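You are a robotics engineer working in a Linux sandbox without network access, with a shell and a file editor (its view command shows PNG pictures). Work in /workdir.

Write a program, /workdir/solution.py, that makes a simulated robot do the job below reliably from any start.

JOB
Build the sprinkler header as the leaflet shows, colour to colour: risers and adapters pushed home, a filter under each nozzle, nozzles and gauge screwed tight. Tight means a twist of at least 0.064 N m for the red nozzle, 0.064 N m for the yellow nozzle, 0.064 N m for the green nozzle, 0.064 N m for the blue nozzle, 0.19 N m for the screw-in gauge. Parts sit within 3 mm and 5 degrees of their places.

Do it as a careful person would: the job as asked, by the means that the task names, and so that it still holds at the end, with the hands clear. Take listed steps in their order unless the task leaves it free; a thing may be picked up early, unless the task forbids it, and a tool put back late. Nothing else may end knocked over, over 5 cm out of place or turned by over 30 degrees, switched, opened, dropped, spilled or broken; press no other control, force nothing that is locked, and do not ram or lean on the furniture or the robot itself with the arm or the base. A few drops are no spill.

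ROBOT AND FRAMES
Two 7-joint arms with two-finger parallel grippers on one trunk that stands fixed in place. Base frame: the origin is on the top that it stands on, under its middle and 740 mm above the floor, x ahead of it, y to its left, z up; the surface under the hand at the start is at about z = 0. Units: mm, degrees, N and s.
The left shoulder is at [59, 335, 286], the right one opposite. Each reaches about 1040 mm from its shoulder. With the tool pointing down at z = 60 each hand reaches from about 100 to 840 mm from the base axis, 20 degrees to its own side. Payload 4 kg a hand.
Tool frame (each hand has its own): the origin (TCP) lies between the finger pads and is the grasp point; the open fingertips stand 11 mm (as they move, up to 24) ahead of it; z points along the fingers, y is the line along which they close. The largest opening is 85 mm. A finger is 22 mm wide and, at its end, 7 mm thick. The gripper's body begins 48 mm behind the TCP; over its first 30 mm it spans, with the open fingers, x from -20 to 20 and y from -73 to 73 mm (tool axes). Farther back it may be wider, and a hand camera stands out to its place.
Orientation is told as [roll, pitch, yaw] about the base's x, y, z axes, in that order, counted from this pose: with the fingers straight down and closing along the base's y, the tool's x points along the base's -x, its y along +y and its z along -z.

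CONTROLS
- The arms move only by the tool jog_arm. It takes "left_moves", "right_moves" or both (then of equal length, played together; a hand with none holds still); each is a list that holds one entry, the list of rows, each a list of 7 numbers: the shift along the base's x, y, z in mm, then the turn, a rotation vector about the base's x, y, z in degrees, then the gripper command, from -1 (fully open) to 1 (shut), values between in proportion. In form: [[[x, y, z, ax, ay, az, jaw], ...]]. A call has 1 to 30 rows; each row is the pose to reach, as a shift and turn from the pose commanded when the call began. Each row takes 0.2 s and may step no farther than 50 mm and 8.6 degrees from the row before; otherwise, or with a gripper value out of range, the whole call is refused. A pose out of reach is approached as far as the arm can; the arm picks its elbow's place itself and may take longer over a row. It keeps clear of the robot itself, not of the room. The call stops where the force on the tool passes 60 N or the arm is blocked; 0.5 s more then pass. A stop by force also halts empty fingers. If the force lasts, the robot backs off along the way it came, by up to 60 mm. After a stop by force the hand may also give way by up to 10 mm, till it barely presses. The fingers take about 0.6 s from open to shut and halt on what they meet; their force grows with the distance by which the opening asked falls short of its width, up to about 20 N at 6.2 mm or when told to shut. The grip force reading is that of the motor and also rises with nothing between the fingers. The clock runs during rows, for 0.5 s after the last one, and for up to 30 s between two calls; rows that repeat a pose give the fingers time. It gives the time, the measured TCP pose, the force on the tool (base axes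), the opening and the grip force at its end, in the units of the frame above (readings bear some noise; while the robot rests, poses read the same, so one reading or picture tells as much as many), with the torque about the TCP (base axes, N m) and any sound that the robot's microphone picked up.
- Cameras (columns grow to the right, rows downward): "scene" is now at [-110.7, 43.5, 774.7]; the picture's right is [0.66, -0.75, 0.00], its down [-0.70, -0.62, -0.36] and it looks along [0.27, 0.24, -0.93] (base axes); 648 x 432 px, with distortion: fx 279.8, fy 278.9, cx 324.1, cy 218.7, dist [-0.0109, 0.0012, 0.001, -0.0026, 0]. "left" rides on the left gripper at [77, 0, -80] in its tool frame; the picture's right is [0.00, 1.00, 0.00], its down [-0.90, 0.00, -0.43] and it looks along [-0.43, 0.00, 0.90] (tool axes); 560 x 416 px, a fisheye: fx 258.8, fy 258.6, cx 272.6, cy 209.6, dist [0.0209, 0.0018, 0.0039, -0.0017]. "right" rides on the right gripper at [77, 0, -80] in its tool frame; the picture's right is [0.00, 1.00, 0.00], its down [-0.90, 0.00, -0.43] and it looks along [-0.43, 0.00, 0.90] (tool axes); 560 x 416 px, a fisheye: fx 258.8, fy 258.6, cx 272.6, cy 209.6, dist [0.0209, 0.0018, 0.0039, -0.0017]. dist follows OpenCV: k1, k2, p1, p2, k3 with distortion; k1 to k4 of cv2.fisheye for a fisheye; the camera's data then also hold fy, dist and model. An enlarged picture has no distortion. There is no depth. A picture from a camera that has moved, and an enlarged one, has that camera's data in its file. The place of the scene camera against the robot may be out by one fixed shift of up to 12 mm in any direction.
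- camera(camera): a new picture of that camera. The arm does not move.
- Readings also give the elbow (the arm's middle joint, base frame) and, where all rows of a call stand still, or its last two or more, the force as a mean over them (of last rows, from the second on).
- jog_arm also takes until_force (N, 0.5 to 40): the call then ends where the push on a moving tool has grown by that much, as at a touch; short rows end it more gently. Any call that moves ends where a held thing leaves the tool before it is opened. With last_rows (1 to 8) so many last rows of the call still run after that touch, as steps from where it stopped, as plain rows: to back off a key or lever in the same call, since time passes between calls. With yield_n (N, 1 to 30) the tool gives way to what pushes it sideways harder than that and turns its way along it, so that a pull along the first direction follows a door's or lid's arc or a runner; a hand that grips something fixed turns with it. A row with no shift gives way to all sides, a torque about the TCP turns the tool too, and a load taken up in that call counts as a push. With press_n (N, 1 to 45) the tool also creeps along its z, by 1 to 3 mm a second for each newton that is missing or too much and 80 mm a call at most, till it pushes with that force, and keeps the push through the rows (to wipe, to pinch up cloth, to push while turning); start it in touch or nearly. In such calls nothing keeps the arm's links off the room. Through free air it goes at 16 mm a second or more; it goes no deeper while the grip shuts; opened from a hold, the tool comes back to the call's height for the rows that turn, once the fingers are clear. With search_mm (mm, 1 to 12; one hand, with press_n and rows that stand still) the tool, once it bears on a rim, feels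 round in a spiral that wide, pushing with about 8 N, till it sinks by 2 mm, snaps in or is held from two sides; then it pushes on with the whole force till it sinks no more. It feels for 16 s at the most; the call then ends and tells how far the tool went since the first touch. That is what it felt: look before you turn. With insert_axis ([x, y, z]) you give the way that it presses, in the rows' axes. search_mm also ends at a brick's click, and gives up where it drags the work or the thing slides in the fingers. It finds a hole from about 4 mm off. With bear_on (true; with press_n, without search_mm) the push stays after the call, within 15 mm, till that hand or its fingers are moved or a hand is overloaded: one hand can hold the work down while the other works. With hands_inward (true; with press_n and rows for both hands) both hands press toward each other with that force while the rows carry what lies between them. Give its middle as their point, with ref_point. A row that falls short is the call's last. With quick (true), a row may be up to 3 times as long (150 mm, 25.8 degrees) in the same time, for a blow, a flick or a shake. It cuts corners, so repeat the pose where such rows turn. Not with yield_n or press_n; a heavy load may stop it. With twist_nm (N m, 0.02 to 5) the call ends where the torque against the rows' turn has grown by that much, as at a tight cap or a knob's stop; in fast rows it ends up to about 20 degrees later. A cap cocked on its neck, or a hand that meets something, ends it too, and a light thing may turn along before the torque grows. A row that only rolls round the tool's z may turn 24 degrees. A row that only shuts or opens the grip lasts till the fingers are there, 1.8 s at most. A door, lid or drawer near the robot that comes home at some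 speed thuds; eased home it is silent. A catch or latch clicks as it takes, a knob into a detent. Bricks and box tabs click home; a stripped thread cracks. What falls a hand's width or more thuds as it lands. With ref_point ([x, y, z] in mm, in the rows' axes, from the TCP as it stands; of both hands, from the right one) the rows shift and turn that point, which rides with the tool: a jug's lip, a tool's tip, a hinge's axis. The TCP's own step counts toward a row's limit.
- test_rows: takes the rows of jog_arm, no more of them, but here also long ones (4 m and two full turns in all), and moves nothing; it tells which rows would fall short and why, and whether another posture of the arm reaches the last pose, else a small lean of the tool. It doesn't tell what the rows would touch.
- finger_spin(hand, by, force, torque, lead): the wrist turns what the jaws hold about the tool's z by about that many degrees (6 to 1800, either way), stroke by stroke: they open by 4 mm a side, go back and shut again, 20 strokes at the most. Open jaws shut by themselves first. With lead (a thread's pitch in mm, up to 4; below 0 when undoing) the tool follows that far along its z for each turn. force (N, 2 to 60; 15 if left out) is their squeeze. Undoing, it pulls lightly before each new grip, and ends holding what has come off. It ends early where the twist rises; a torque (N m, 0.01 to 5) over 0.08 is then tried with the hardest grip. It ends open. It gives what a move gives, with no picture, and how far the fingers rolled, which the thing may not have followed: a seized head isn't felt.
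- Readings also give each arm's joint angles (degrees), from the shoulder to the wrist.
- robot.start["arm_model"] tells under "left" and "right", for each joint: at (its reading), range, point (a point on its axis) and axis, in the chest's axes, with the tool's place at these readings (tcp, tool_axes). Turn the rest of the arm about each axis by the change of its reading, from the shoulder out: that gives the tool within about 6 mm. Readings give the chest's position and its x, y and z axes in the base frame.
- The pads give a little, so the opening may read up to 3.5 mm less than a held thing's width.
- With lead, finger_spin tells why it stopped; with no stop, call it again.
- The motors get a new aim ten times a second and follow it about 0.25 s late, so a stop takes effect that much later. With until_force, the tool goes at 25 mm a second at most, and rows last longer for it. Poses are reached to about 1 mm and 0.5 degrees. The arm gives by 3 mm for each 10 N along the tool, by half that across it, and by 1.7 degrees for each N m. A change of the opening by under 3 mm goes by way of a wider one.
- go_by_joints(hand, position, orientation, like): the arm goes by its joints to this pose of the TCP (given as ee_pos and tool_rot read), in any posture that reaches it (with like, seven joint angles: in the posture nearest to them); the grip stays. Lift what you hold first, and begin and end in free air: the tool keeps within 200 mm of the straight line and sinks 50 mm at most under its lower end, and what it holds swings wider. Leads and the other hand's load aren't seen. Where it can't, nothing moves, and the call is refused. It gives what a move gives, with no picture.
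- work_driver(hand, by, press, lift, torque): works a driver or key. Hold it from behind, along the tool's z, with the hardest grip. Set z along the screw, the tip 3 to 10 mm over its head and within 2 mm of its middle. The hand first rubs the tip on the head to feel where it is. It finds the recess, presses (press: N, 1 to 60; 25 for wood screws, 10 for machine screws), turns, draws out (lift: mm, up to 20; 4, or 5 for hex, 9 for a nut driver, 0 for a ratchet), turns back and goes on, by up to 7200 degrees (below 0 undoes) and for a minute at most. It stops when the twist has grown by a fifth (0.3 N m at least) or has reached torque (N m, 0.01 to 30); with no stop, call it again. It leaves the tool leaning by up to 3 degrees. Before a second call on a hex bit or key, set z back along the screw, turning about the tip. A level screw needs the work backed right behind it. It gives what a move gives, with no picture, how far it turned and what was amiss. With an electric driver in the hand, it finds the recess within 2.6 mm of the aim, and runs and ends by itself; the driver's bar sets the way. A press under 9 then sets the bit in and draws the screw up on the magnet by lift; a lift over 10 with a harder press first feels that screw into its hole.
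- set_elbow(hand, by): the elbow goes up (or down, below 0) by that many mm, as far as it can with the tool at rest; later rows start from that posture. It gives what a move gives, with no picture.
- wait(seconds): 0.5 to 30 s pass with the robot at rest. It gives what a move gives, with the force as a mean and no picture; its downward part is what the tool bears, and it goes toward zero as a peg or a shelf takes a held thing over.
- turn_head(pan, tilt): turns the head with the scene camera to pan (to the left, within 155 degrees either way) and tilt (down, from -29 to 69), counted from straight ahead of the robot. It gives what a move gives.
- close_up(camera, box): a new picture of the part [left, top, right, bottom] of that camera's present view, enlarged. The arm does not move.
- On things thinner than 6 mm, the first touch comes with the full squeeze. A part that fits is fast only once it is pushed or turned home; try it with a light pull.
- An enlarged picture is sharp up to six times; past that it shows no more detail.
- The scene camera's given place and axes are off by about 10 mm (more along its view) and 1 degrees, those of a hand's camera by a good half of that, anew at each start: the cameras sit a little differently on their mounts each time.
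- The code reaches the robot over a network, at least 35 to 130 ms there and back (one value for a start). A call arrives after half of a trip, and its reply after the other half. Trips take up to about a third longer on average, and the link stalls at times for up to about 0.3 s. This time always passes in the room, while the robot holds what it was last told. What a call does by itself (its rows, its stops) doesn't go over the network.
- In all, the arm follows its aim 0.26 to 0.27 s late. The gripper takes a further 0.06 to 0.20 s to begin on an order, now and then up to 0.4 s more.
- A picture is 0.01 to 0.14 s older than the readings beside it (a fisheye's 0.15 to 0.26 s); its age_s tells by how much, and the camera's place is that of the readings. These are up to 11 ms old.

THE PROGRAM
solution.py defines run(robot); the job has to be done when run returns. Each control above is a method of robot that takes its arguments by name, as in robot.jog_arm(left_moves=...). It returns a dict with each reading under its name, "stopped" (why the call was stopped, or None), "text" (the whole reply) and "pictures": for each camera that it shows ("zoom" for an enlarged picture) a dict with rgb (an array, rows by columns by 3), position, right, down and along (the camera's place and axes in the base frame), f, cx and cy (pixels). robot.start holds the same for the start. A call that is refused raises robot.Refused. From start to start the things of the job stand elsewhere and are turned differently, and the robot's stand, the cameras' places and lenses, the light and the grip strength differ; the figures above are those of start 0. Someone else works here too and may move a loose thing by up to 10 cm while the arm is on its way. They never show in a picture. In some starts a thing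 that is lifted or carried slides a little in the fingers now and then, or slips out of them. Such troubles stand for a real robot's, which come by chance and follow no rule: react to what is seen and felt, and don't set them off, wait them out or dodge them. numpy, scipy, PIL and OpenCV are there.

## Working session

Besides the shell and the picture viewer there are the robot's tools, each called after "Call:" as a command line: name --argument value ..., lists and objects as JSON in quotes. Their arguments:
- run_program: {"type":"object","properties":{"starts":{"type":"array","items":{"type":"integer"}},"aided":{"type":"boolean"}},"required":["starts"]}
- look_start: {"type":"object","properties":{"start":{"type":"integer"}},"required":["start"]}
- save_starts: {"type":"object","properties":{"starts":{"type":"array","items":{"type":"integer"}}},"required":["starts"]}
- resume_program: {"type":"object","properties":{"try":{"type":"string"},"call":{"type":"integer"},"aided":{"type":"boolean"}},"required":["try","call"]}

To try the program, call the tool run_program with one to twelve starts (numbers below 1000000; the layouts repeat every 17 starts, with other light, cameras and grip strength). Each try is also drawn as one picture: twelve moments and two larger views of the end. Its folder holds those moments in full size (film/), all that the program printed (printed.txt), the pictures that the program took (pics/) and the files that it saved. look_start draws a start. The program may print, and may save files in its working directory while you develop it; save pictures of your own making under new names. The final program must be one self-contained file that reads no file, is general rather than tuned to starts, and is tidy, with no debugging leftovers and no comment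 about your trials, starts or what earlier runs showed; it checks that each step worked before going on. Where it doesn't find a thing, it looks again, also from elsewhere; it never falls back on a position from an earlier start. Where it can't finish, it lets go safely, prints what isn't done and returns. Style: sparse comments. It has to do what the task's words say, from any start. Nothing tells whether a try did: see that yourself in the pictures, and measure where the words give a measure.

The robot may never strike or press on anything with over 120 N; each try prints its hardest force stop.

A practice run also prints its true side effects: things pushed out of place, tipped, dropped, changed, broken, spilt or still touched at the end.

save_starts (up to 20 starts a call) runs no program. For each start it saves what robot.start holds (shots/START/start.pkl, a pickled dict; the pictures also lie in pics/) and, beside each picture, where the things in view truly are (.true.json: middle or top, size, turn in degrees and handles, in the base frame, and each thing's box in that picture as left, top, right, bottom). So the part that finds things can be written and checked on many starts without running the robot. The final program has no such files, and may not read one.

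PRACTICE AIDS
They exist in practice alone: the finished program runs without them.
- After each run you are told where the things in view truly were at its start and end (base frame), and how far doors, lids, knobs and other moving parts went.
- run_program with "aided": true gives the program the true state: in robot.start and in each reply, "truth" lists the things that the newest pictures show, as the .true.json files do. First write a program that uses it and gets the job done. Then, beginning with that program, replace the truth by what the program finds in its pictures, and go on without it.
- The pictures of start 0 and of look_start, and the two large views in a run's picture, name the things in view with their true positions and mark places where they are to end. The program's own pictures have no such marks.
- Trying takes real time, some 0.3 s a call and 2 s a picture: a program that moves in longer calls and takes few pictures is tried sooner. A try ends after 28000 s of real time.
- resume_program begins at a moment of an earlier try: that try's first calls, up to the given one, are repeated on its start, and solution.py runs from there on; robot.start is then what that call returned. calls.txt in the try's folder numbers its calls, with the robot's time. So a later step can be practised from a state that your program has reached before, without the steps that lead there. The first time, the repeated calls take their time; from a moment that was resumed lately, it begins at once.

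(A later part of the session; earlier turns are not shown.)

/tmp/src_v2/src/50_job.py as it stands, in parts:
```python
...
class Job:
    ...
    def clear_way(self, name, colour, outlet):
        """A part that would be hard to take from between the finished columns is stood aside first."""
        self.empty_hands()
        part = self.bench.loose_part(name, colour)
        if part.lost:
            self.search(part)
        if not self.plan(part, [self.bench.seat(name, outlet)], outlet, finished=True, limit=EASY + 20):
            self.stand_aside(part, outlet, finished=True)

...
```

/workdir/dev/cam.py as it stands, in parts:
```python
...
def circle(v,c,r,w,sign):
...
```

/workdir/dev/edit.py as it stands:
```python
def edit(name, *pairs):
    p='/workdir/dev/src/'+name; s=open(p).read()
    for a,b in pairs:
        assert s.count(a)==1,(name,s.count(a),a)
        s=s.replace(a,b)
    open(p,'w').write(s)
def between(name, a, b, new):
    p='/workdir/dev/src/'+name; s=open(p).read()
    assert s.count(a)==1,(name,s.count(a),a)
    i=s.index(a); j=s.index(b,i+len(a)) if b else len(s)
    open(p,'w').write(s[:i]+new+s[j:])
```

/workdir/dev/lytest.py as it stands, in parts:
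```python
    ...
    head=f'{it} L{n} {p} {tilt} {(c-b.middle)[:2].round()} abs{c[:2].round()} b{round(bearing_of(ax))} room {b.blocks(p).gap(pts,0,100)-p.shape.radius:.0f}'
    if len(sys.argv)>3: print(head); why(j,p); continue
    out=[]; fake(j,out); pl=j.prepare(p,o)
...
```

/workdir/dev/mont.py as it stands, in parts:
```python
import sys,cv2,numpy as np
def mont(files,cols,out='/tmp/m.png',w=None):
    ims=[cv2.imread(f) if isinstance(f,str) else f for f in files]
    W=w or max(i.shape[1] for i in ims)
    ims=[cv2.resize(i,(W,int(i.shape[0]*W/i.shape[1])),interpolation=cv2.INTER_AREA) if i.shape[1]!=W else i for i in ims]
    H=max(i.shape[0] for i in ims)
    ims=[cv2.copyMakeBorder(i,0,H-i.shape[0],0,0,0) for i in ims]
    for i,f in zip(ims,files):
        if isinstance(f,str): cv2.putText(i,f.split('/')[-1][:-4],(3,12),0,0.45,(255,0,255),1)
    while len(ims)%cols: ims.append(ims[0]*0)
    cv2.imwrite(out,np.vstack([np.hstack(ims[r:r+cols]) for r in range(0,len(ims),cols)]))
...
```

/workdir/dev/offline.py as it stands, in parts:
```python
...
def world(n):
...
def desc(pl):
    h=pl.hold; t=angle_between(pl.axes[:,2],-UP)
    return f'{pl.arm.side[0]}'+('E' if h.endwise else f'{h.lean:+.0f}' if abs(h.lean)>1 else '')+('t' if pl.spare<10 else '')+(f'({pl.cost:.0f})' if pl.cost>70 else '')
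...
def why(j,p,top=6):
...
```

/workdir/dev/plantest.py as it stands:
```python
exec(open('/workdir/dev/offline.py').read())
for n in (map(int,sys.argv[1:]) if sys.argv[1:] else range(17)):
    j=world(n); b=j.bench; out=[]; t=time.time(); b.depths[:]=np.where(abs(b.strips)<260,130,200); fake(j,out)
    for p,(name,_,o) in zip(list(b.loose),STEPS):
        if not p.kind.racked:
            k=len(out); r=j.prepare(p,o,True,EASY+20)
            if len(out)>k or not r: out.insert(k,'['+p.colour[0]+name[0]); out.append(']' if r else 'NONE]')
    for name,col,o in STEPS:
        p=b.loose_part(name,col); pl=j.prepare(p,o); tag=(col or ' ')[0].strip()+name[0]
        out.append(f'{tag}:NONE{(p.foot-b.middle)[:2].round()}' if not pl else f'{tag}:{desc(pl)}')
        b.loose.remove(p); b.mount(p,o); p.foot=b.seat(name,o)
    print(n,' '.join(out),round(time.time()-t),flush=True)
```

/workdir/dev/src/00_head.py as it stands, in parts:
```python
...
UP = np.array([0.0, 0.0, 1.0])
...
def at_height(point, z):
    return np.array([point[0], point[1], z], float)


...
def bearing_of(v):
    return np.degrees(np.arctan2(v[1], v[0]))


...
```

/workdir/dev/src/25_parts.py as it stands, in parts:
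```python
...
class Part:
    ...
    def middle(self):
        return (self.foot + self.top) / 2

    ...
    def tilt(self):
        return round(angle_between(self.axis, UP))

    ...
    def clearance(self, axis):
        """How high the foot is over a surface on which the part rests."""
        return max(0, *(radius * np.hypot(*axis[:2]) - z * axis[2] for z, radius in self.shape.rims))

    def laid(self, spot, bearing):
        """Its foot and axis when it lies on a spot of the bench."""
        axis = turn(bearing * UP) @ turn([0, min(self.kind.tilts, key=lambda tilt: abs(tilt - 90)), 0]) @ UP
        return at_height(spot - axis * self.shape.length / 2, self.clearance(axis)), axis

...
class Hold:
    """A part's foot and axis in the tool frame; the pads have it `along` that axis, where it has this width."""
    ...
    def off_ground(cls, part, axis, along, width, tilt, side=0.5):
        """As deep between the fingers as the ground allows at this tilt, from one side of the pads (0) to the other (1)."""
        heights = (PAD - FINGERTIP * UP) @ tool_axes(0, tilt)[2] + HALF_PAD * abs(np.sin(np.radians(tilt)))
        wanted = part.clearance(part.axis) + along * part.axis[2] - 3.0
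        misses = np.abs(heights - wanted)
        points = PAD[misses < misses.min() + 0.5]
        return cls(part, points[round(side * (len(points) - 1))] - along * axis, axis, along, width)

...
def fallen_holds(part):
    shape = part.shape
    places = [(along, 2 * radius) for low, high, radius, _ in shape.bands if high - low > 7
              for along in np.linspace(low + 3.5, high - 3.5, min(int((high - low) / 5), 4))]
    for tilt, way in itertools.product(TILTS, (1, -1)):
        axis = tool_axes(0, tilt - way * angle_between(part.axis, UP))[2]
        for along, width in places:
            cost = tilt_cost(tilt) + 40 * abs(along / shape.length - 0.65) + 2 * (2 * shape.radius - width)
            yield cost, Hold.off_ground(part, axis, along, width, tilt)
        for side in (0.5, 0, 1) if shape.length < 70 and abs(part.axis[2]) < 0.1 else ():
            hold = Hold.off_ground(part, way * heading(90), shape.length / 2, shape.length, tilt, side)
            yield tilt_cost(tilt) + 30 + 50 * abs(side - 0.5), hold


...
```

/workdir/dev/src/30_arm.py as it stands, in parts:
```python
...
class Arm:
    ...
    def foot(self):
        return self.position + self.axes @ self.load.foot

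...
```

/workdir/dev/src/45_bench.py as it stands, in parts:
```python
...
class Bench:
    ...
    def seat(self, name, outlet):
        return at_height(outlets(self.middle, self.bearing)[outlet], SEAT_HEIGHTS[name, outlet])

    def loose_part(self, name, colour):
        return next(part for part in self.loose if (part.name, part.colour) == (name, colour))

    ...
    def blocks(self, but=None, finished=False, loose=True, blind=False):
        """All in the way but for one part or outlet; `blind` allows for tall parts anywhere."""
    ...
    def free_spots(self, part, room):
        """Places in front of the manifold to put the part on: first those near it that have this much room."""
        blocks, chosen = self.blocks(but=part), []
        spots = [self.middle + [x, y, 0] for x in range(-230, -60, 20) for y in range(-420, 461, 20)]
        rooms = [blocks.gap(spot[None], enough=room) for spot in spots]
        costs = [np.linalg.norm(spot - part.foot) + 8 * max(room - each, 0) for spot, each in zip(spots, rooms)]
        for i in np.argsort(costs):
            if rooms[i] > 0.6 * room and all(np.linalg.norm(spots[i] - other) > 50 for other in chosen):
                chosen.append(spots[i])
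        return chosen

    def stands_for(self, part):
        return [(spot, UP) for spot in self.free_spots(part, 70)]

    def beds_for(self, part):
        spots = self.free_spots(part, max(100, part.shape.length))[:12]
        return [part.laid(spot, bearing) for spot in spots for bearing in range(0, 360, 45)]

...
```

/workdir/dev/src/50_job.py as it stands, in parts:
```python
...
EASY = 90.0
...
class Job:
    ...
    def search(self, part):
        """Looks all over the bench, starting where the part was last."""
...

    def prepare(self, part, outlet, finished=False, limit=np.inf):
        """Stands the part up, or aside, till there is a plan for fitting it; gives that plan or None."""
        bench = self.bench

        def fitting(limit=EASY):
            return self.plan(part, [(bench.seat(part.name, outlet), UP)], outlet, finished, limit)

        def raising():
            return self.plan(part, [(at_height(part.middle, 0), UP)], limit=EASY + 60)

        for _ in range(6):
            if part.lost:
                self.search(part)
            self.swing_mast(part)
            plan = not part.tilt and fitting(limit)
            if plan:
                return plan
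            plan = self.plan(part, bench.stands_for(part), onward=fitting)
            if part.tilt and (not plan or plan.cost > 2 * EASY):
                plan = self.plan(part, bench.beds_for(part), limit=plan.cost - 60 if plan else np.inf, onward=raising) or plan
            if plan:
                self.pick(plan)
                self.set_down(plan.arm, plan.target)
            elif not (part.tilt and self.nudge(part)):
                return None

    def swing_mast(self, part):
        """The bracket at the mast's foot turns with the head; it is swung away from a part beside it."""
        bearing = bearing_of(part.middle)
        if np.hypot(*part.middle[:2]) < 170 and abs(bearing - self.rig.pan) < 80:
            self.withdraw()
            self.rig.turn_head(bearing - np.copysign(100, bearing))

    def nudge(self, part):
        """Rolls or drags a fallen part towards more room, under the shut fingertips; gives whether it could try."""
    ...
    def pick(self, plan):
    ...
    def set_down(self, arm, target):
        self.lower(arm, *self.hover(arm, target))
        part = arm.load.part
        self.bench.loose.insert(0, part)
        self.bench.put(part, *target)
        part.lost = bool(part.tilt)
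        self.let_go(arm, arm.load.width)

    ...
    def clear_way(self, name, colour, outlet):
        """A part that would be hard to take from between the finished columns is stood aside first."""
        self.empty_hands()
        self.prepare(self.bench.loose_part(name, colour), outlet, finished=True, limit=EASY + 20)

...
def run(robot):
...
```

```bash
cd /workdir; cat /tmp/ly1.txt; python3 - <<'E'
exec(open('/workdir/dev/edit.py').read())
edit('50_job.py',("< 170 and abs(bearing - self.rig.pan) < 80","< 140 and abs(bearing - self.rig.pan) < 55"),("np.copysign(100, bearing)","np.copysign(75, bearing)"))
E
cat > /tmp/t13.py <<'E'
exec(open('/workdir/dev/offline.py').read())
j=world(16); b=j.bench; b.depths[:]=np.where(abs(b.strips)<260,130,200)
p=b.loose_part('nozzle','yellow'); print(b.middle,p.foot)
print([(str(q),q.foot[:2].round()) for q in b.loose if np.linalg.norm(q.foot-p.foot)<150])
why(j,p,12)
E
OMP_NUM_THREADS=1 timeout 500 python3 /tmp/t13.py;  grep -n "Plan(\|^! \|Setback" runs/022_start16/log.txt | head -30 | cut -c1-170
```

```text
[250. 380.   0.] [205. 350.   0.]
[('yellow adapter', array([182., 405.])), ('blue adapter', array([154., 477.])), ('red nozzle', array([292., 300.])), ('yellow nozzle', array([205., 350.])), ('blue nozzle', array([208., 291.]))]
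{'ik': 1146, 'bench': 2172, 'floor': 288} 1146 ok 67
    r 0 15 7.0 tilt 0 bench 13.2 ik 16 robot 32 [ 78  70   0  37   0  73 -78]
    r -4 16 7.0 tilt 4 bench 12.7 ik 14 robot 40 [ 77  71   0  35  -4  75 -76]
    r 0 15 7.0 tilt 0 bench 12.7 ik 17 robot 26 [ 78  69   0  38   0  73 -78]
    r 0 15 7.0 tilt 0 bench 12.2 ik 16 robot 23 [ 78  70   0  37   0  73 -88]
    r 0 15 14.0 tilt 0 bench 11.6 ik 16 robot 32 [ 78  70   0  37   0  73 -78]
    r 0 15 7.0 tilt 0 bench 11.6 ik 18 robot 22 [ 78  69   0  38   0  73 -68]
    r 0 15 14.0 tilt 0 bench 11.4 ik 18 robot 22 [ 78  69   0  38   0  73 -68]
    r 4 16 7.0 tilt 4 bench 10.0 ik 18 robot 20 [ 79  69   0  39   4  72 -81]
    r -4 16 7.0 tilt 4 bench 9.8 ik 13 robot 46 [ 76  71   0  35  -4  76 -75]
    r 4 16 14.0 tilt 4 bench 9.8 ik 18 robot 20 [ 79  69   0  39   4  72 -81]
    r -4 16 7.0 tilt 4 bench 9.7 ik 16 robot 38 [ 77  70   0  37  -4  74 -85]
    r -4 16 14.0 tilt 4 bench 9.6 ik 13 robot 46 [ 76  71   0  35  -4  76 -75]
101:< detour Plan(70 right yellow adapter lean-10 sp14 f[ 4.9  0.  44.4] at[182.6 403.6  44.6] to[119.8 220.1   0. ])
102:> pick Plan(70 right yellow adapter lean-10 sp14 f[ 4.9  0.  44.4] at[182.6 403.6  44.6] to[119.8 220.1   0. ]) cpu88
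139:< detour Plan(33 right red nozzle lean-4 sp14 f[ 1.1  0.  32. ] at[292.9 299.6  32. ] to[179.8 -79.9   0. ])
140:> pick Plan(33 right red nozzle lean-4 sp14 f[ 1.1  0.  32. ] at[292.9 299.6  32. ] to[179.8 -79.9   0. ]) cpu152
181:< detour Plan(124 left yellow nozzle lean-20 sp14 f[11.8  0.  31.5] at[204.3 350.1  33.6] to[179.8 600.1   0. ])
182:> pick Plan(124 left yellow nozzle lean-20 sp14 f[11.8  0.  31.5] at[204.3 350.1  33.6] to[179.8 600.1   0. ]) cpu205
222:< detour Plan(43 right blue nozzle lean0 sp14 f[ 0.   0.  31.3] at[208.7 291.4  31.3] to[139.8 160.1   0. ])
223:> pick Plan(43 right blue nozzle lean0 sp14 f[ 0.   0.  31.3] at[208.7 291.4  31.3] to[139.8 160.1   0. ]) cpu266
247:! hover: the right arm did not arrive (stopped (right hand): the held thing left the tool; the commanded pose is now the measured one)
248:! set_down: the right arm did not arrive (stopped (right hand): the held thing left the tool; the commanded pose is now the measured one)
249:! stand_aside: the right arm did not arrive (stopped (right hand): the held thing left the tool; the commanded pose is now the measured one)
263:> pick Plan(38 left gauge lean0 sp14 f[ 0.  0. 49.] at[240.3  49.3  67. ] to[249.6 520.1  52. ]) cpu313
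324:> pick Plan(13 left red riser lean0 sp14 f[ 0.  0. 61.] at[ 73.1 675.7  71. ] to[249.7 450.1  47.5]) cpu321
369:> pick Plan(29 left yellow riser lean0 sp14 f[-6.  0. 79.] at[146.5 731.7  89. ] to[249.8 380.1  47.5]) cpu329
411:> pick Plan(16 left green riser lean0 sp14 f[ 0.  0. 97.] at[ 82.4 737.7 107. ] to[250.  310.1  47.5]) cpu335
455:> pick Plan(19 left blue riser lean0 sp14 f[  0.   0. 115.] at[132.4 669.1 125. ] to[250.1 240.1  47.5]) cpu342
498:> pick Plan(43 left red adapter lean-10 sp14 f[ 4.9  0.  44.4] at[105.  543.4  44.6] to[249.7 450.1  97.5]) cpu348
544:> pick Plan(74 right yellow adapter lean-20 sp14 f[10.2  0.  44.5] at[124.3 218.9  45.3] to[249.8 380.1 115.5]) cpu356
594:> pick Plan(58 left green adapter lean-10 sp14 f[ 4.9  0.  44.4] at[160.7 536.7  44.6] to[250.  310.1 133.5]) cpu364
642:> pick Plan(58 left blue adapter lean-20 sp14 f[10.2  0.  44.5] at[150.1 483.7  45.3] to[250.1 240.1 151.5]) cpu370
685:> pick Plan(17 left filter lean0 sp14 f[ 0.  0. 46.] at[183.6  68.9  58. ] to[249.7 450.1 124.5]) cpu376
730:> pick Plan(18 left filter lean0 sp14 f[ 0.  0. 46.] at[186.2  23.9  58. ] to[249.8 380.1 142.5]) cpu381
773:> pick Plan(24 left filter lean0 sp14 f[ 0.  0. 46.] at[137.6  66.   58. ] to[250.  310.1 160.5]) cpu385
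812:> pick Plan(12 left filter lean0 sp14 f[ 0.  0. 46.] at[141.   21.3  58. ] to[250.1 240.1 178.5]) cpu389
856:> pick Plan(16 left red nozzle lean0 sp14 f[ 0.   0.  31.3] at[179.6 -78.   31.3] to[249.7 450.1 136.5]) cpu394
899:> pick Plan(50 left yellow nozzle lean4 sp14 f[-1.1  0.  32. ] at[180.5 599.8  32. ] to[249.8 380.1 154.5]) cpu399
959:> pick Plan(93 right green nozzle lean-4 sp14 f[ 1.1  0.  32. ] at[206.1 194.6  32. ] to[250.  310.1 172.5]) cpu408
1023:! step: the blue nozzle cannot be reached
1035:! step: the blue nozzle cannot be reached
1047:! step: the blue nozzle cannot be reached
```

```bash
cd /workdir; pkill -f lytest; cat > /tmp/e2.py <<'E'
exec(open('/workdir/dev/edit.py').read())
between('50_job.py',"    def prepare(self","    def swing_mast(",'''    def prepare(self, part, outlet, finished=False):
        """Stands the part up, or aside, till there is a plan for fitting it; gives that plan or None.

        With the other columns taken as `finished`, a part is also moved for the sake of a much easier plan.
        """
        bench = self.bench

        def fitting(limit):
            return self.plan(part, [(bench.seat(part.name, outlet), UP)], outlet, finished, limit)

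        def raising():
            return self.plan(part, [(at_height(part.middle, 0), UP)], limit=EASY + 60)

        for _ in range(6):
            if part.lost:
                self.search(part)
            self.swing_mast(part)
            direct, plan = not part.tilt and fitting(np.inf), None
            for ease in (EASY, EASY + 50, np.inf):
                if not plan and direct and (direct.cost < ease + 20 or not finished):
                    return direct
                plan = plan or self.plan(part, bench.stands_for(part), onward=lambda: fitting(ease))
            if part.tilt and (not plan or plan.cost > 2 * EASY):
                plan = self.plan(part, bench.beds_for(part), limit=plan.cost - 60 if plan else np.inf, onward=raising) or plan
            if plan:
                self.pick(plan)
                self.set_down(plan.arm, plan.target)
            elif not (part.tilt and self.nudge(part)):
                return None

''')
edit('50_job.py',("outlet, finished=True, limit=EASY + 20)","outlet, finished=True)"))
E
python3 /tmp/e2.py; sed -i 's/r=j.prepare(p,o,True,EASY+20)/r=j.prepare(p,o,True)/' dev/plantest.py
cat > /tmp/t13.py <<'E'
exec(open('/workdir/dev/offline.py').read())
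import cProfile,pstats
j=world(8); b=j.bench; b.depths[:]=np.where(abs(b.strips)<260,130,200)
p=b.loose_part('adapter','blue'); p.axis=-UP; p.foot=np.array([157,220,48.])
beds=b.beds_for(p)
def go():
  for t in beds[:24]:
    p.foot,p.axis=t; t0=time.time(); pl=j.plan(p,[(at_height(p.middle,0),UP)],limit=150); print(p.middle.round(),round(bearing_of(p.axis)),pl and desc(pl),round(time.time()-t0,1))
cProfile.run('go()','/tmp/prof'); pstats.Stats('/tmp/prof').sort_stats('cumtime').print_stats(22)
E
OMP_NUM_THREADS=1 timeout 500 python3 /tmp/t13.py | cut -c1-150
```

```text
[120. 240.  13.] 0 None 0.4
[120. 240.  13.] 45 None 0.4
[120. 240.  13.] 90 None 0.4
[120. 240.  13.] 135 None 0.4
[120. 240.  13.] 180 None 0.4
[120. 240.  13.] -135 None 0.4
[120. 240.  13.] -90 None 0.5
[120. 240.  13.] -45 r-45(147) 0.5
[ 60. 220.  13.] 0 None 0.7
[ 60. 220.  13.] 45 None 0.5
[ 60. 220.  13.] 90 None 0.4
[ 60. 220.  13.] 135 None 0.5
[ 60. 220.  13.] 180 None 0.4
[ 60. 220.  13.] -135 None 0.4
[ 60. 220.  13.] -90 None 0.4
[ 60. 220.  13.] -45 r+60(136) 0.4
[ 80. 280.  13.] 0 None 0.4
[ 80. 280.  13.] 45 None 0.4
[ 80. 280.  13.] 90 None 0.5
[ 80. 280.  13.] 135 None 0.4
[ 80. 280.  13.] 180 None 0.4
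[ 80. 280.  13.] -135 None 0.4
[ 80. 280.  13.] -90 None 0.3
[ 80. 280.  13.] -45 None 0.4
Tue Dec 22 00:18:57 2026    /tmp/prof

         2960391 function calls (2960311 primitive calls) in 10.283 seconds

   Ordered by: cumulative time
   List reduced from 215 to 22 due to restriction <22>

   ncalls  tottime  percall  cumtime  percall filename:lineno(function)
        1    0.000    0.000   10.283   10.283 {built-in method builtins.exec}
        1    0.000    0.000   10.283   10.283 <string>:1(<module>)
        1    0.001    0.001   10.283   10.283 /tmp/t13.py:6(go)
       24    0.159    0.007   10.272    0.428 <string>:1355(plan)
     5785    0.166    0.000    5.598    0.001 <string>:987(best_pose)
    11570    1.516    0.000    3.504    0.000 <string>:771(solve)
       24    0.013    0.001    1.918    0.080 <string>:674(grasps)
     5832    0.044    0.000    1.277    0.000 <string>:656(fallen_holds)
     5785    0.138    0.000    1.198    0.000 <string>:615(poses)
     7073    0.088    0.000    1.133    0.000 <string>:808(capsules)
     5785    0.039    0.000    1.127    0.000 <string>:963(__init__)
     5808    0.273    0.000    1.037    0.000 <string>:569(off_ground)
     7073    0.747    0.000    1.014    0.000 <string>:795(forward)
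    12121    0.565    0.000    1.006    0.000 <string>:688(tool_axes)
     1288    0.066    0.000    0.941    0.001 <string>:973(robot_room)
     2616    0.192    0.000    0.636    0.000 <string>:940(gap)
     5808    0.312    0.000    0.611    0.000 <string>:594(sound)
     2056    0.068    0.000    0.595    0.000 <string>:969(bench_room)
     6339    0.096    0.000    0.489    0.000 <string>:37(angle_between)
   102864    0.481    0.000    0.481    0.000 {method 'reduce' of 'numpy.ufunc' objects}
     3441    0.298    0.000    0.432    0.000 <string>:45(capsule_gaps)
```

```bash
cd /workdir; python3 - <<'E'
exec(open('/workdir/dev/edit.py').read())
edit('50_job.py',("limit=EASY + 60)","limit=EASY + 80)"),("plan.cost > 2 * EASY","plan.cost > EASY + 130"))
s=open('/workdir/dev/offline.py').read()
s+='''
if os.environ.get('V'):
    _plan=Job.plan
    def plan(self,part,targets,*a,**k):
        t=time.time(); r=_plan(self,part,targets,*a,**k)
        if len(targets)>1: print('    plan',len(targets),r and desc(r),round(time.time()-t),flush=True)
        return r
    Job.plan=plan
'''
open('/workdir/dev/offline.py','w').write(s)
E
(V=1 OMP_NUM_THREADS=1 timeout 300 python3 dev/lytest.py 1 14 > /tmp/ly1.txt 2>&1 &) ; OMP_NUM_THREADS=1 timeout 300 python3 dev/plantest.py 13 14 16 3 4; cat /tmp/ly1.txt
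```

```text
13 [ra r>S[-110  -60] ] [rn pan-23 r-20(88)>S[-210    0] ] [gn pan57 ] g:r rr:r+10(79) yr:l gr:l br:l ra:r ya:l-10(91) ga:l-30(97) ba:r f:l f:l f:l f:l pan-2 rn:r+10(85) yn:r-20(96) pan57 gn:r-20(99) bn:r 32
14 [ra l(80)>S[-90 200] ] [ya l(101)>S[-130   80] ] [ga pan40 ] [rn r-45(190)>S[-150 -340] ] [gn r-4(76)>S[ -70 -380] ] g:r pan-22 rr:l yr:r gr:r br:r ra:l ya:l pan40 ga:l ba:r f:r f:r f:r f:r rn:r-10(87) yn:l-20(99) gn:r bn:r-20(104) 63
16 [ya l-20(88)>S[-210  100] ] [rn l-4(87)>S[-70 460] ] [yn r(74)>S[-130 -180] ] [bn r(75)>S[ -90 -220] ] g:l rr:l yr:l-4 gr:l br:l ra:l-10 ya:l-20(75) ga:l-10 ba:l-20(72) f:l f:l f:l f:l rn:l yn:l-20(106) gn:r-10(101) bn:r 112
3 [ya r(77)>S[ -90 -180] ] [ba l-30(120)>S[-230  240] ] [rn l-30(131)>S[-230  320] ] [yn r>S[-70 -80] ] g:l-4(93) rr:l-10 yr:l-4 gr:l br:l ra:l(74) ya:r ga:l-20(75) ba:l-10(71) f:l f:l f:l f:l rn:l-4(87) yn:r gn:r bn:r 58
    plan 37 None 0
    plan 37 None 0
    plan 37 None 0
    plan 96 None 50
    plan 35 None 0
    plan 35 None 0
    plan 35 None 0
    plan 96 None 56
    plan 37 None 0
    plan 37 None 0
    plan 37 None 0
    plan 96 None 82
    plan 35 None 0
    plan 35 None 0
    plan 35 None 0
    plan 96 None 62
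    plan 35 None 0
    plan 35 None 0
    plan 35 None 0
```

```bash
cd /workdir; pkill -f lytest; cat > /tmp/e3.py <<'E'
exec(open('/workdir/dev/edit.py').read())
edit('25_parts.py',
('''        """As deep between the fingers as the ground allows at this tilt, from one side of the pads (0) to the other (1)."""
''','''        """As deep between the fingers as the ground allows when the part lies and the tool has this tilt.

        The `side` of the pads goes from 0 to 1.
        """
        lying = part.laid(0 * UP, 0)[1] if part.tilt == 180 else part.axis
'''),
("wanted = part.clearance(part.axis) + along * part.axis[2] - 3.0","wanted = part.clearance(lying) + along * lying[2] - 3.0"),
("""            yield cost, Hold.off_ground(part, axis, along, width, tilt)
""","""            yield cost, Hold.off_ground(part, axis, along, width, tilt - np.copysign(90, tilt) * (part.tilt == 180))
"""))
E
python3 /tmp/e3.py
(V=1 OMP_NUM_THREADS=1 timeout 500 python3 dev/lytest.py 1 14 > /tmp/ly1.txt 2>&1 &) ; OMP_NUM_THREADS=1 timeout 500 python3 dev/lytest.py 2 20; cat /tmp/ly1.txt
```

```text
0 L14 blue riser 87.5 [-144.   32.] abs[ 106. -188.] b-98 room 3 l+88(94)>L[-230   60] l-28(143)>S[-190   60] l+10 10s
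1 L16 green riser 87.5 [-60. 168.] abs[190. 548.] b-90 room 2 l-103(110)>L[-70 460] l+43(111)>S[-110  460] l 7s
2 L0 filter 85.5 [-155. -172.] abs[145.  58.] b-112 room 64 rE(89)>L[-150 -100] r-41(133)>S[-170 -120] r 15s
3 L16 filter 85.5 [-113. -155.] abs[137. 225.] b5 room 46 lE(138)>L[-190 -180] l+56(159)>S[-230  460] l 20s
4 L0 red adapter 90 [ 49. 100.] abs[349. 330.] b75 room 13 lE(140)>L[-110 -180] r+45(131)>S[-170 -120] r 28s
5 L16 filter 85.5 [-157. -240.] abs[ 93. 140.] b-119 room 41 Nr[-24.  13.] Nr[-24.  13.] Nr[-10.   5.] Nr[-10.   5.] Nr[-10.   5.] Nr[-10.   5.] NONE 393s
    plan 37 None 0
    plan 37 None 0
    plan 37 None 0
    plan 96 None 55
    plan 35 None 0
    plan 35 None 0
    plan 35 None 0
    plan 96 None 51
    plan 37 None 0
    plan 37 None 0
    plan 37 None 0
    plan 96 None 69
    plan 35 None 0
    plan 35 None 0
    plan 35 None 0
    plan 96 r+150(198) 56
    plan 38 r+45(126) 5
0 L8 blue adapter 180 [-93. 140.] abs[157. 220.] b152 room 58 Nl[-10. -20.] Nl[-10. -20.] Nr[-10. -20.] r+150(198)>L[-230   80] r+45(126)>S[-230   80] r+10(74) 246s
    plan 31 None 0
    plan 31 None 0
    plan 31 None 1
    plan 96 None 2
    plan 32 None 0
    plan 32 None 0
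    plan 32 None 0
    plan 96 rE(152) 11
    plan 37 l+60(172) 8
1 L4 yellow nozzle 90 [-47.  -8.] abs[253. 322.] b-166 room 6 Nr[-39.  -9.] rE(152)>L[-190 -200] l+60(172)>S[-170  380] l 26s
    plan 36 None 1
    plan 36 None 1
    plan 36 None 1
    plan 96 rE(149) 18
    plan 38 l+60(130) 6
2 L13 red adapter 90 [-42.  78.] abs[208. 208.] b101 room 7 rE(149)>L[-130 -280] l+60(130)>S[-150 -260] l 28s
    plan 37 None 0
    plan 37 None 0
    plan 37 None 0
    plan 96 r+150(245) 65
    plan 39 r+45(133) 7
3 L8 blue adapter 180 [ -96. -138.] abs[154. -58.] b100 room 12 r+150(245)>L[-230   60] r+45(133)>S[-230   60] r+10(75) 76s
    plan 30 None 0
    plan 30 None 0
    plan 30 None 1
    plan 96 None 1
    plan 29 None 0
    plan 29 None 0
    plan 29 None 0
    plan 96 None 8
    plan 29 None 2
    plan 29 None 2
    plan 29 None 2
    plan 96 None 16
    plan 29 r+88(194) 6
4 L2 yellow riser 87.5 [102. 116.] abs[352. 196.] b-80 room 8 Nl[-7. 39.] Nr[-7. 39.] Nr[-7. 39.] r+88(194)>S[-230   80] r+10(74) 46s
    plan 41 None 0
    plan 41 None 0
    plan 41 None 0
    plan 96 l+150(180) 10
    plan 41 l-41(139) 10
5 L6 filter 180 [ -85. -136.] abs[165. -56.] b94 room 46 l+150(180)>L[-230 -200] l-41(139)>S[-170 -160] pan30 l 21s
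    plan 37 None 0
    plan 37 None 0
    plan 37 None 0
    plan 96 None 2
    plan 37 None 1
    plan 37 None 1
    plan 37 None 0
    plan 96 None 8
    plan 38 None 0
    plan 38 None 0
    plan 38 None 0
    plan 96 None 9
    plan 38 None 2
    plan 38 None 2
    plan 38 None 2
    plan 96 None 17
```

```bash
cd /workdir; pkill -f lytest; tail -3 /tmp/ly1.txt; cat > /tmp/e3.py <<'E'
exec(open('/workdir/dev/edit.py').read())
edit('45_bench.py',
("np.linalg.norm(spots[i] - other) > 50 for","np.linalg.norm(spots[i] - other) > 0.75 * room for"),
("""        spots = self.free_spots(part, max(100, part.shape.length))[:12]
""","""        spots = self.free_spots(part, max(100, part.shape.length))
"""))
E
python3 /tmp/e3.py
sed -i 's/    if len(sys.argv)>3: print(head); why(j,p); continue/    if len(sys.argv)>3 and os.environ.get("WHY"): print(head); why(j,p); continue/; /if len(sys.argv)>3: break/d' dev/lytest.py
(OMP_NUM_THREADS=1 timeout 500 python3 dev/lytest.py 1 14 6 7 8 9 10 11 12 13 0 > /tmp/ly1.txt 2>&1 &) ; OMP_NUM_THREADS=1 timeout 500 python3 dev/lytest.py 2 20 5 6 7 8 9 10 11 12 13 14 15 16 17 18 19; cat /tmp/ly1.txt
```

```text
    plan 38 None 2
    plan 38 None 2
    plan 96 None 17
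5 L16 filter 85.5 [-157. -240.] abs[ 93. 140.] b-119 room 41 r-86(88)>L[-110 -220] l+56(152)>S[-110  460] l 16s
6 L16 green nozzle 90 [ -36. -213.] abs[214. 167.] b139 room 18 lE(123)>L[-70 460] l+60(112)>S[-90 460] l 18s
7 L8 green adapter 90 [-50.  41.] abs[200. 121.] b104 room 14 rE(79)>L[-150   60] r+75(142)>S[-210   80] r+10 15s
8 L8 red riser 87.5 [81. 70.] abs[331. 150.] b130 room 15 l-88>L[-110 -200] l-58(126)>S[-210 -260] l-10(77) 20s
9 L6 filter 85.5 [ -37. -209.] abs[ 213. -129.] b-111 room 4 l+71(144)>S[-210 -260] l+4(75) 4s
10 L5 green nozzle 90 [-134. -204.] abs[166. 126.] b-14 room 84 r+60(132)>S[-190 -160] r 4s
11 L14 filter 85.5 [  94. -139.] abs[ 344. -359.] b97 room 27 Nl[-5. 40.] r+71(180)>S[ -90 -360] r 10s
12 L4 filter 85.5 [  33. -281.] abs[333.  49.] b88 room 32 r+86>L[-190 -200] r+56(130)>S[-210 -220] r 14s
13 L16 green adapter 90 [-100.  159.] abs[150. 539.] b-72 room 12 l-105>L[-70 460] l+45(112)>S[-90 460] l 11s
14 L11 filter 85.5 [-100.  -24.] abs[150.  56.] b-96 room 18 rE(97)>L[-170   80] r+71(146)>S[-190  100] r 15s
15 L14 blue riser 87.5 [-48. 173.] abs[202. -47.] b-96 room 2 Nl[ 4. 40.] l+88(90)>L[-230   80] l-28(139)>S[-190   80] l+10 19s
16 L8 gauge 59 [46. -5.] abs[296.  75.] b80 room 2 Nl[ 7. 39.] Nr[52. -9.] r+44(126)>S[-130  120] r 14s
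17 L5 green adapter 90 [ 61. -33.] abs[361. 297.] b160 room 8 lE(163)>L[-130 -340] l+60(131)>S[-150 -360] l 34s
18 L15 filter 85.5 [ -42. -261.] abs[ 208. -381.] b60 room 5 l-71(107)>L[-230  -60] r+41(155)>S[-150  200] pan-36 r 17s
19 L2 yellow riser 87.5 [ 59. 195.] abs[309. 275.] b119 room 6 Nr[20. 11.] Nr[ 19. -35.] Nr[-19.  35.] Nr[ 19. -35.] Nr[-19.  35.] Nr[ 19. -35.] NONE 27s
0 L8 blue adapter 180 [-93. 140.] abs[157. 220.] b152 room 58 r+150(207)>L[-230   40] r+45(153)>S[-230   40] r+10(81) 78s
6 L5 yellow nozzle 90 [-55.  -4.] abs[245. 326.] b-65 room 21 Nr[-17.  36.] l-135(155)>L[-230  460] l+60(114)>S[-230  460] l 18s
7 L1 filter 85.5 [  49. -107.] abs[299. -27.] b170 room 10  NONE 4s
8 L10 blue riser 87.5 [-52.  51.] abs[198. 181.] b-96 room 12 Nr[ -4. -40.] Nr[ 4. 40.] Nr[ -4. -40.] Nr[ 4. 40.] Nr[ -4. -40.] Nr[ 4. 40.] NONE 22s
9 L1 filter 85.5 [ -25. -429.] abs[ 225. -349.] b-167 room 5 Nr[-39.  -9.] Nl[-39.  -9.] NONE 10s
10 L5 green adapter 180 [-248.   85.] abs[ 52. 415.] b95 room 87 l+135(140)>L[-230  460] l+45(113)>S[-230  460] l 22s
11 L2 blue riser 87.5 [  -1. -216.] abs[ 249. -136.] b21 room 1 l-88(110)>L[-130 -240] l-58(128)>S[-190 -240] l+4 16s
12 L1 filter 85.5 [  14. -249.] abs[ 264. -169.] b-165 room 30 l+71(135)>S[-170 -260] l 1s
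13 L15 green riser 87.5 [ 32. 255.] abs[282. 135.] b-12 room 7 r-73(133)>S[-210  260] r-10 7s
```

```bash
cd /workdir; cat >> dev/offline.py <<'E'
def plot(j,p,path='/tmp/m.png'):
    im=np.full((700,1400,3),255,np.uint8); c=p.middle
    def P(x): return (int(700-(x[1]-c[1])*2),int(350-(x[0]-c[0])*2))
    B=j.bench.blocks(p)
    for a,b,r,t in zip(*B.outlines,B.tops): cv2.line(im,P(a),P(b),(200,200,200) if t<55 else (120,120,120),int(r*4))
    for a,b,r,t in p.blocks(): cv2.line(im,P(a),P(b),(0,0,255),int(r*4))
    for a in j.rig.arms: cv2.circle(im,P(a.shoulder),92,(255,0,0),2)
    cv2.circle(im,P([0,0]),96,(255,0,0),2)
    return im
E
cat > /tmp/pl.py <<'E'
import sys
src=open('/workdir/dev/lytest.py').read().replace('if len(sys.argv)>3 and os.environ.get("WHY"): print(head); why(j,p); continue','if 1: print(head); IM.append(cv2.resize(plot(j,p),None,fx=.5,fy=.5)); continue')
IM=[]
for a in (['1','14','7','8','9'],['2','20','19']):
    sys.argv=['x']+a; exec(src)
cv2.imwrite('/tmp/m.png',np.vstack([np.hstack(IM[:2]),np.hstack(IM[2:])]))
E
OMP_NUM_THREADS=1 python3 /tmp/pl.py
```

```text
7 L1 filter 85.5 [  49. -107.] abs[299. -27.] b170 room 10
8 L10 blue riser 87.5 [-52.  51.] abs[198. 181.] b-96 room 12
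9 L1 filter 85.5 [ -25. -429.] abs[ 225. -349.] b-167 room 5Traceback (most recent call last):
  File "/tmp/pl.py", line 5, in <module>
    sys.argv=['x']+a; exec(src)
                      ~~~~^^^^^
SyntaxError: source code string cannot contain null bytes
```

View /tmp/m.png

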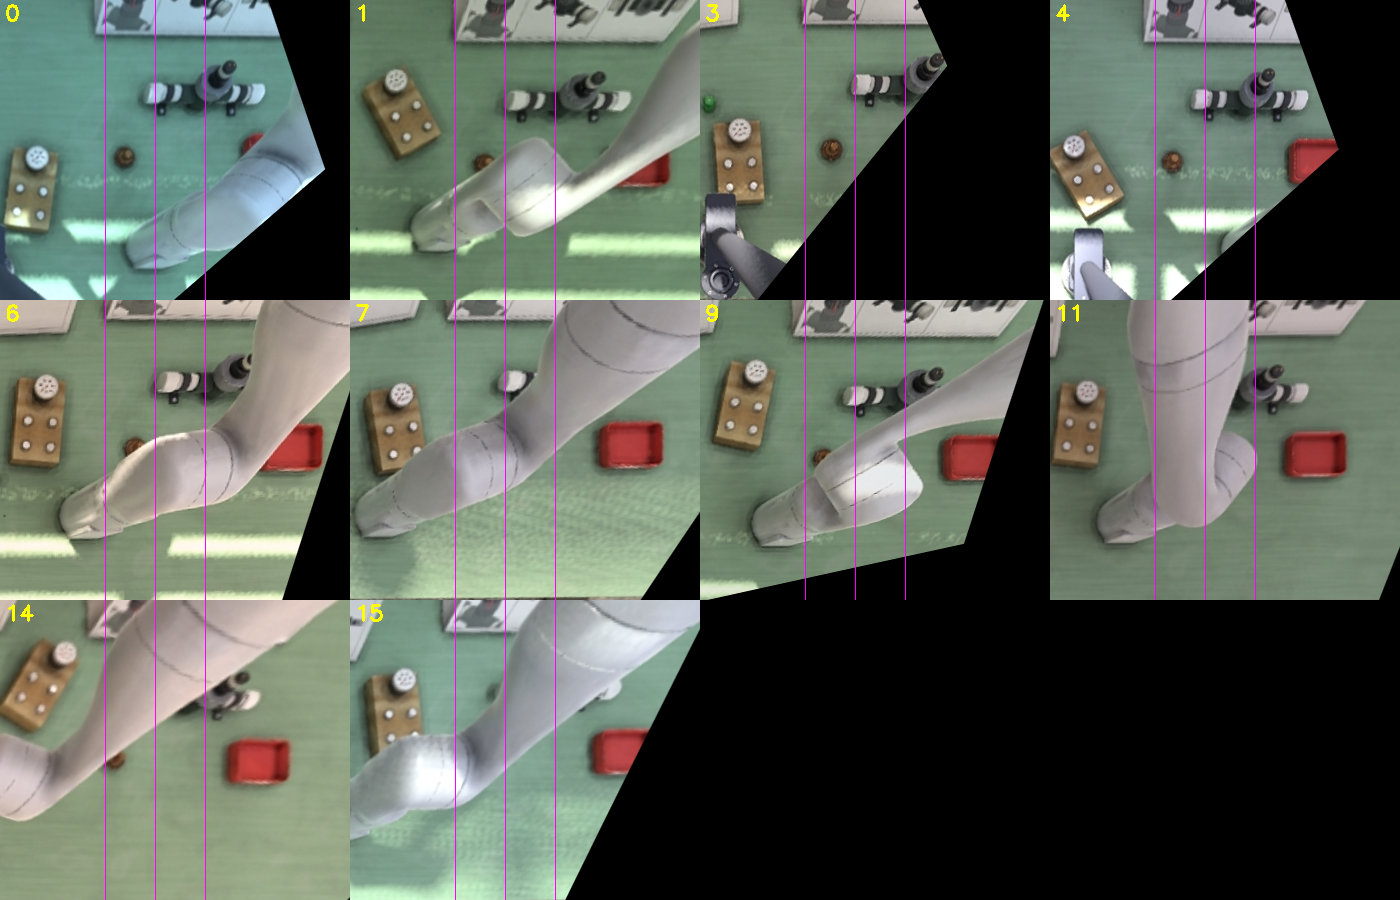

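```bash
cd /workdir; sed -i 's/^src=/SRC=/; s/exec(src)/exec(SRC)/' /tmp/pl.py; OMP_NUM_THREADS=1 python3 /tmp/pl.py
```

```text
7 L1 filter 85.5 [  49. -107.] abs[299. -27.] b170 room 10
8 L10 blue riser 87.5 [-52.  51.] abs[198. 181.] b-96 room 12
9 L1 filter 85.5 [ -25. -429.] abs[ 225. -349.] b-167 room 5
19 L2 yellow riser 87.5 [ 59. 195.] abs[309. 275.] b119 room 6
```

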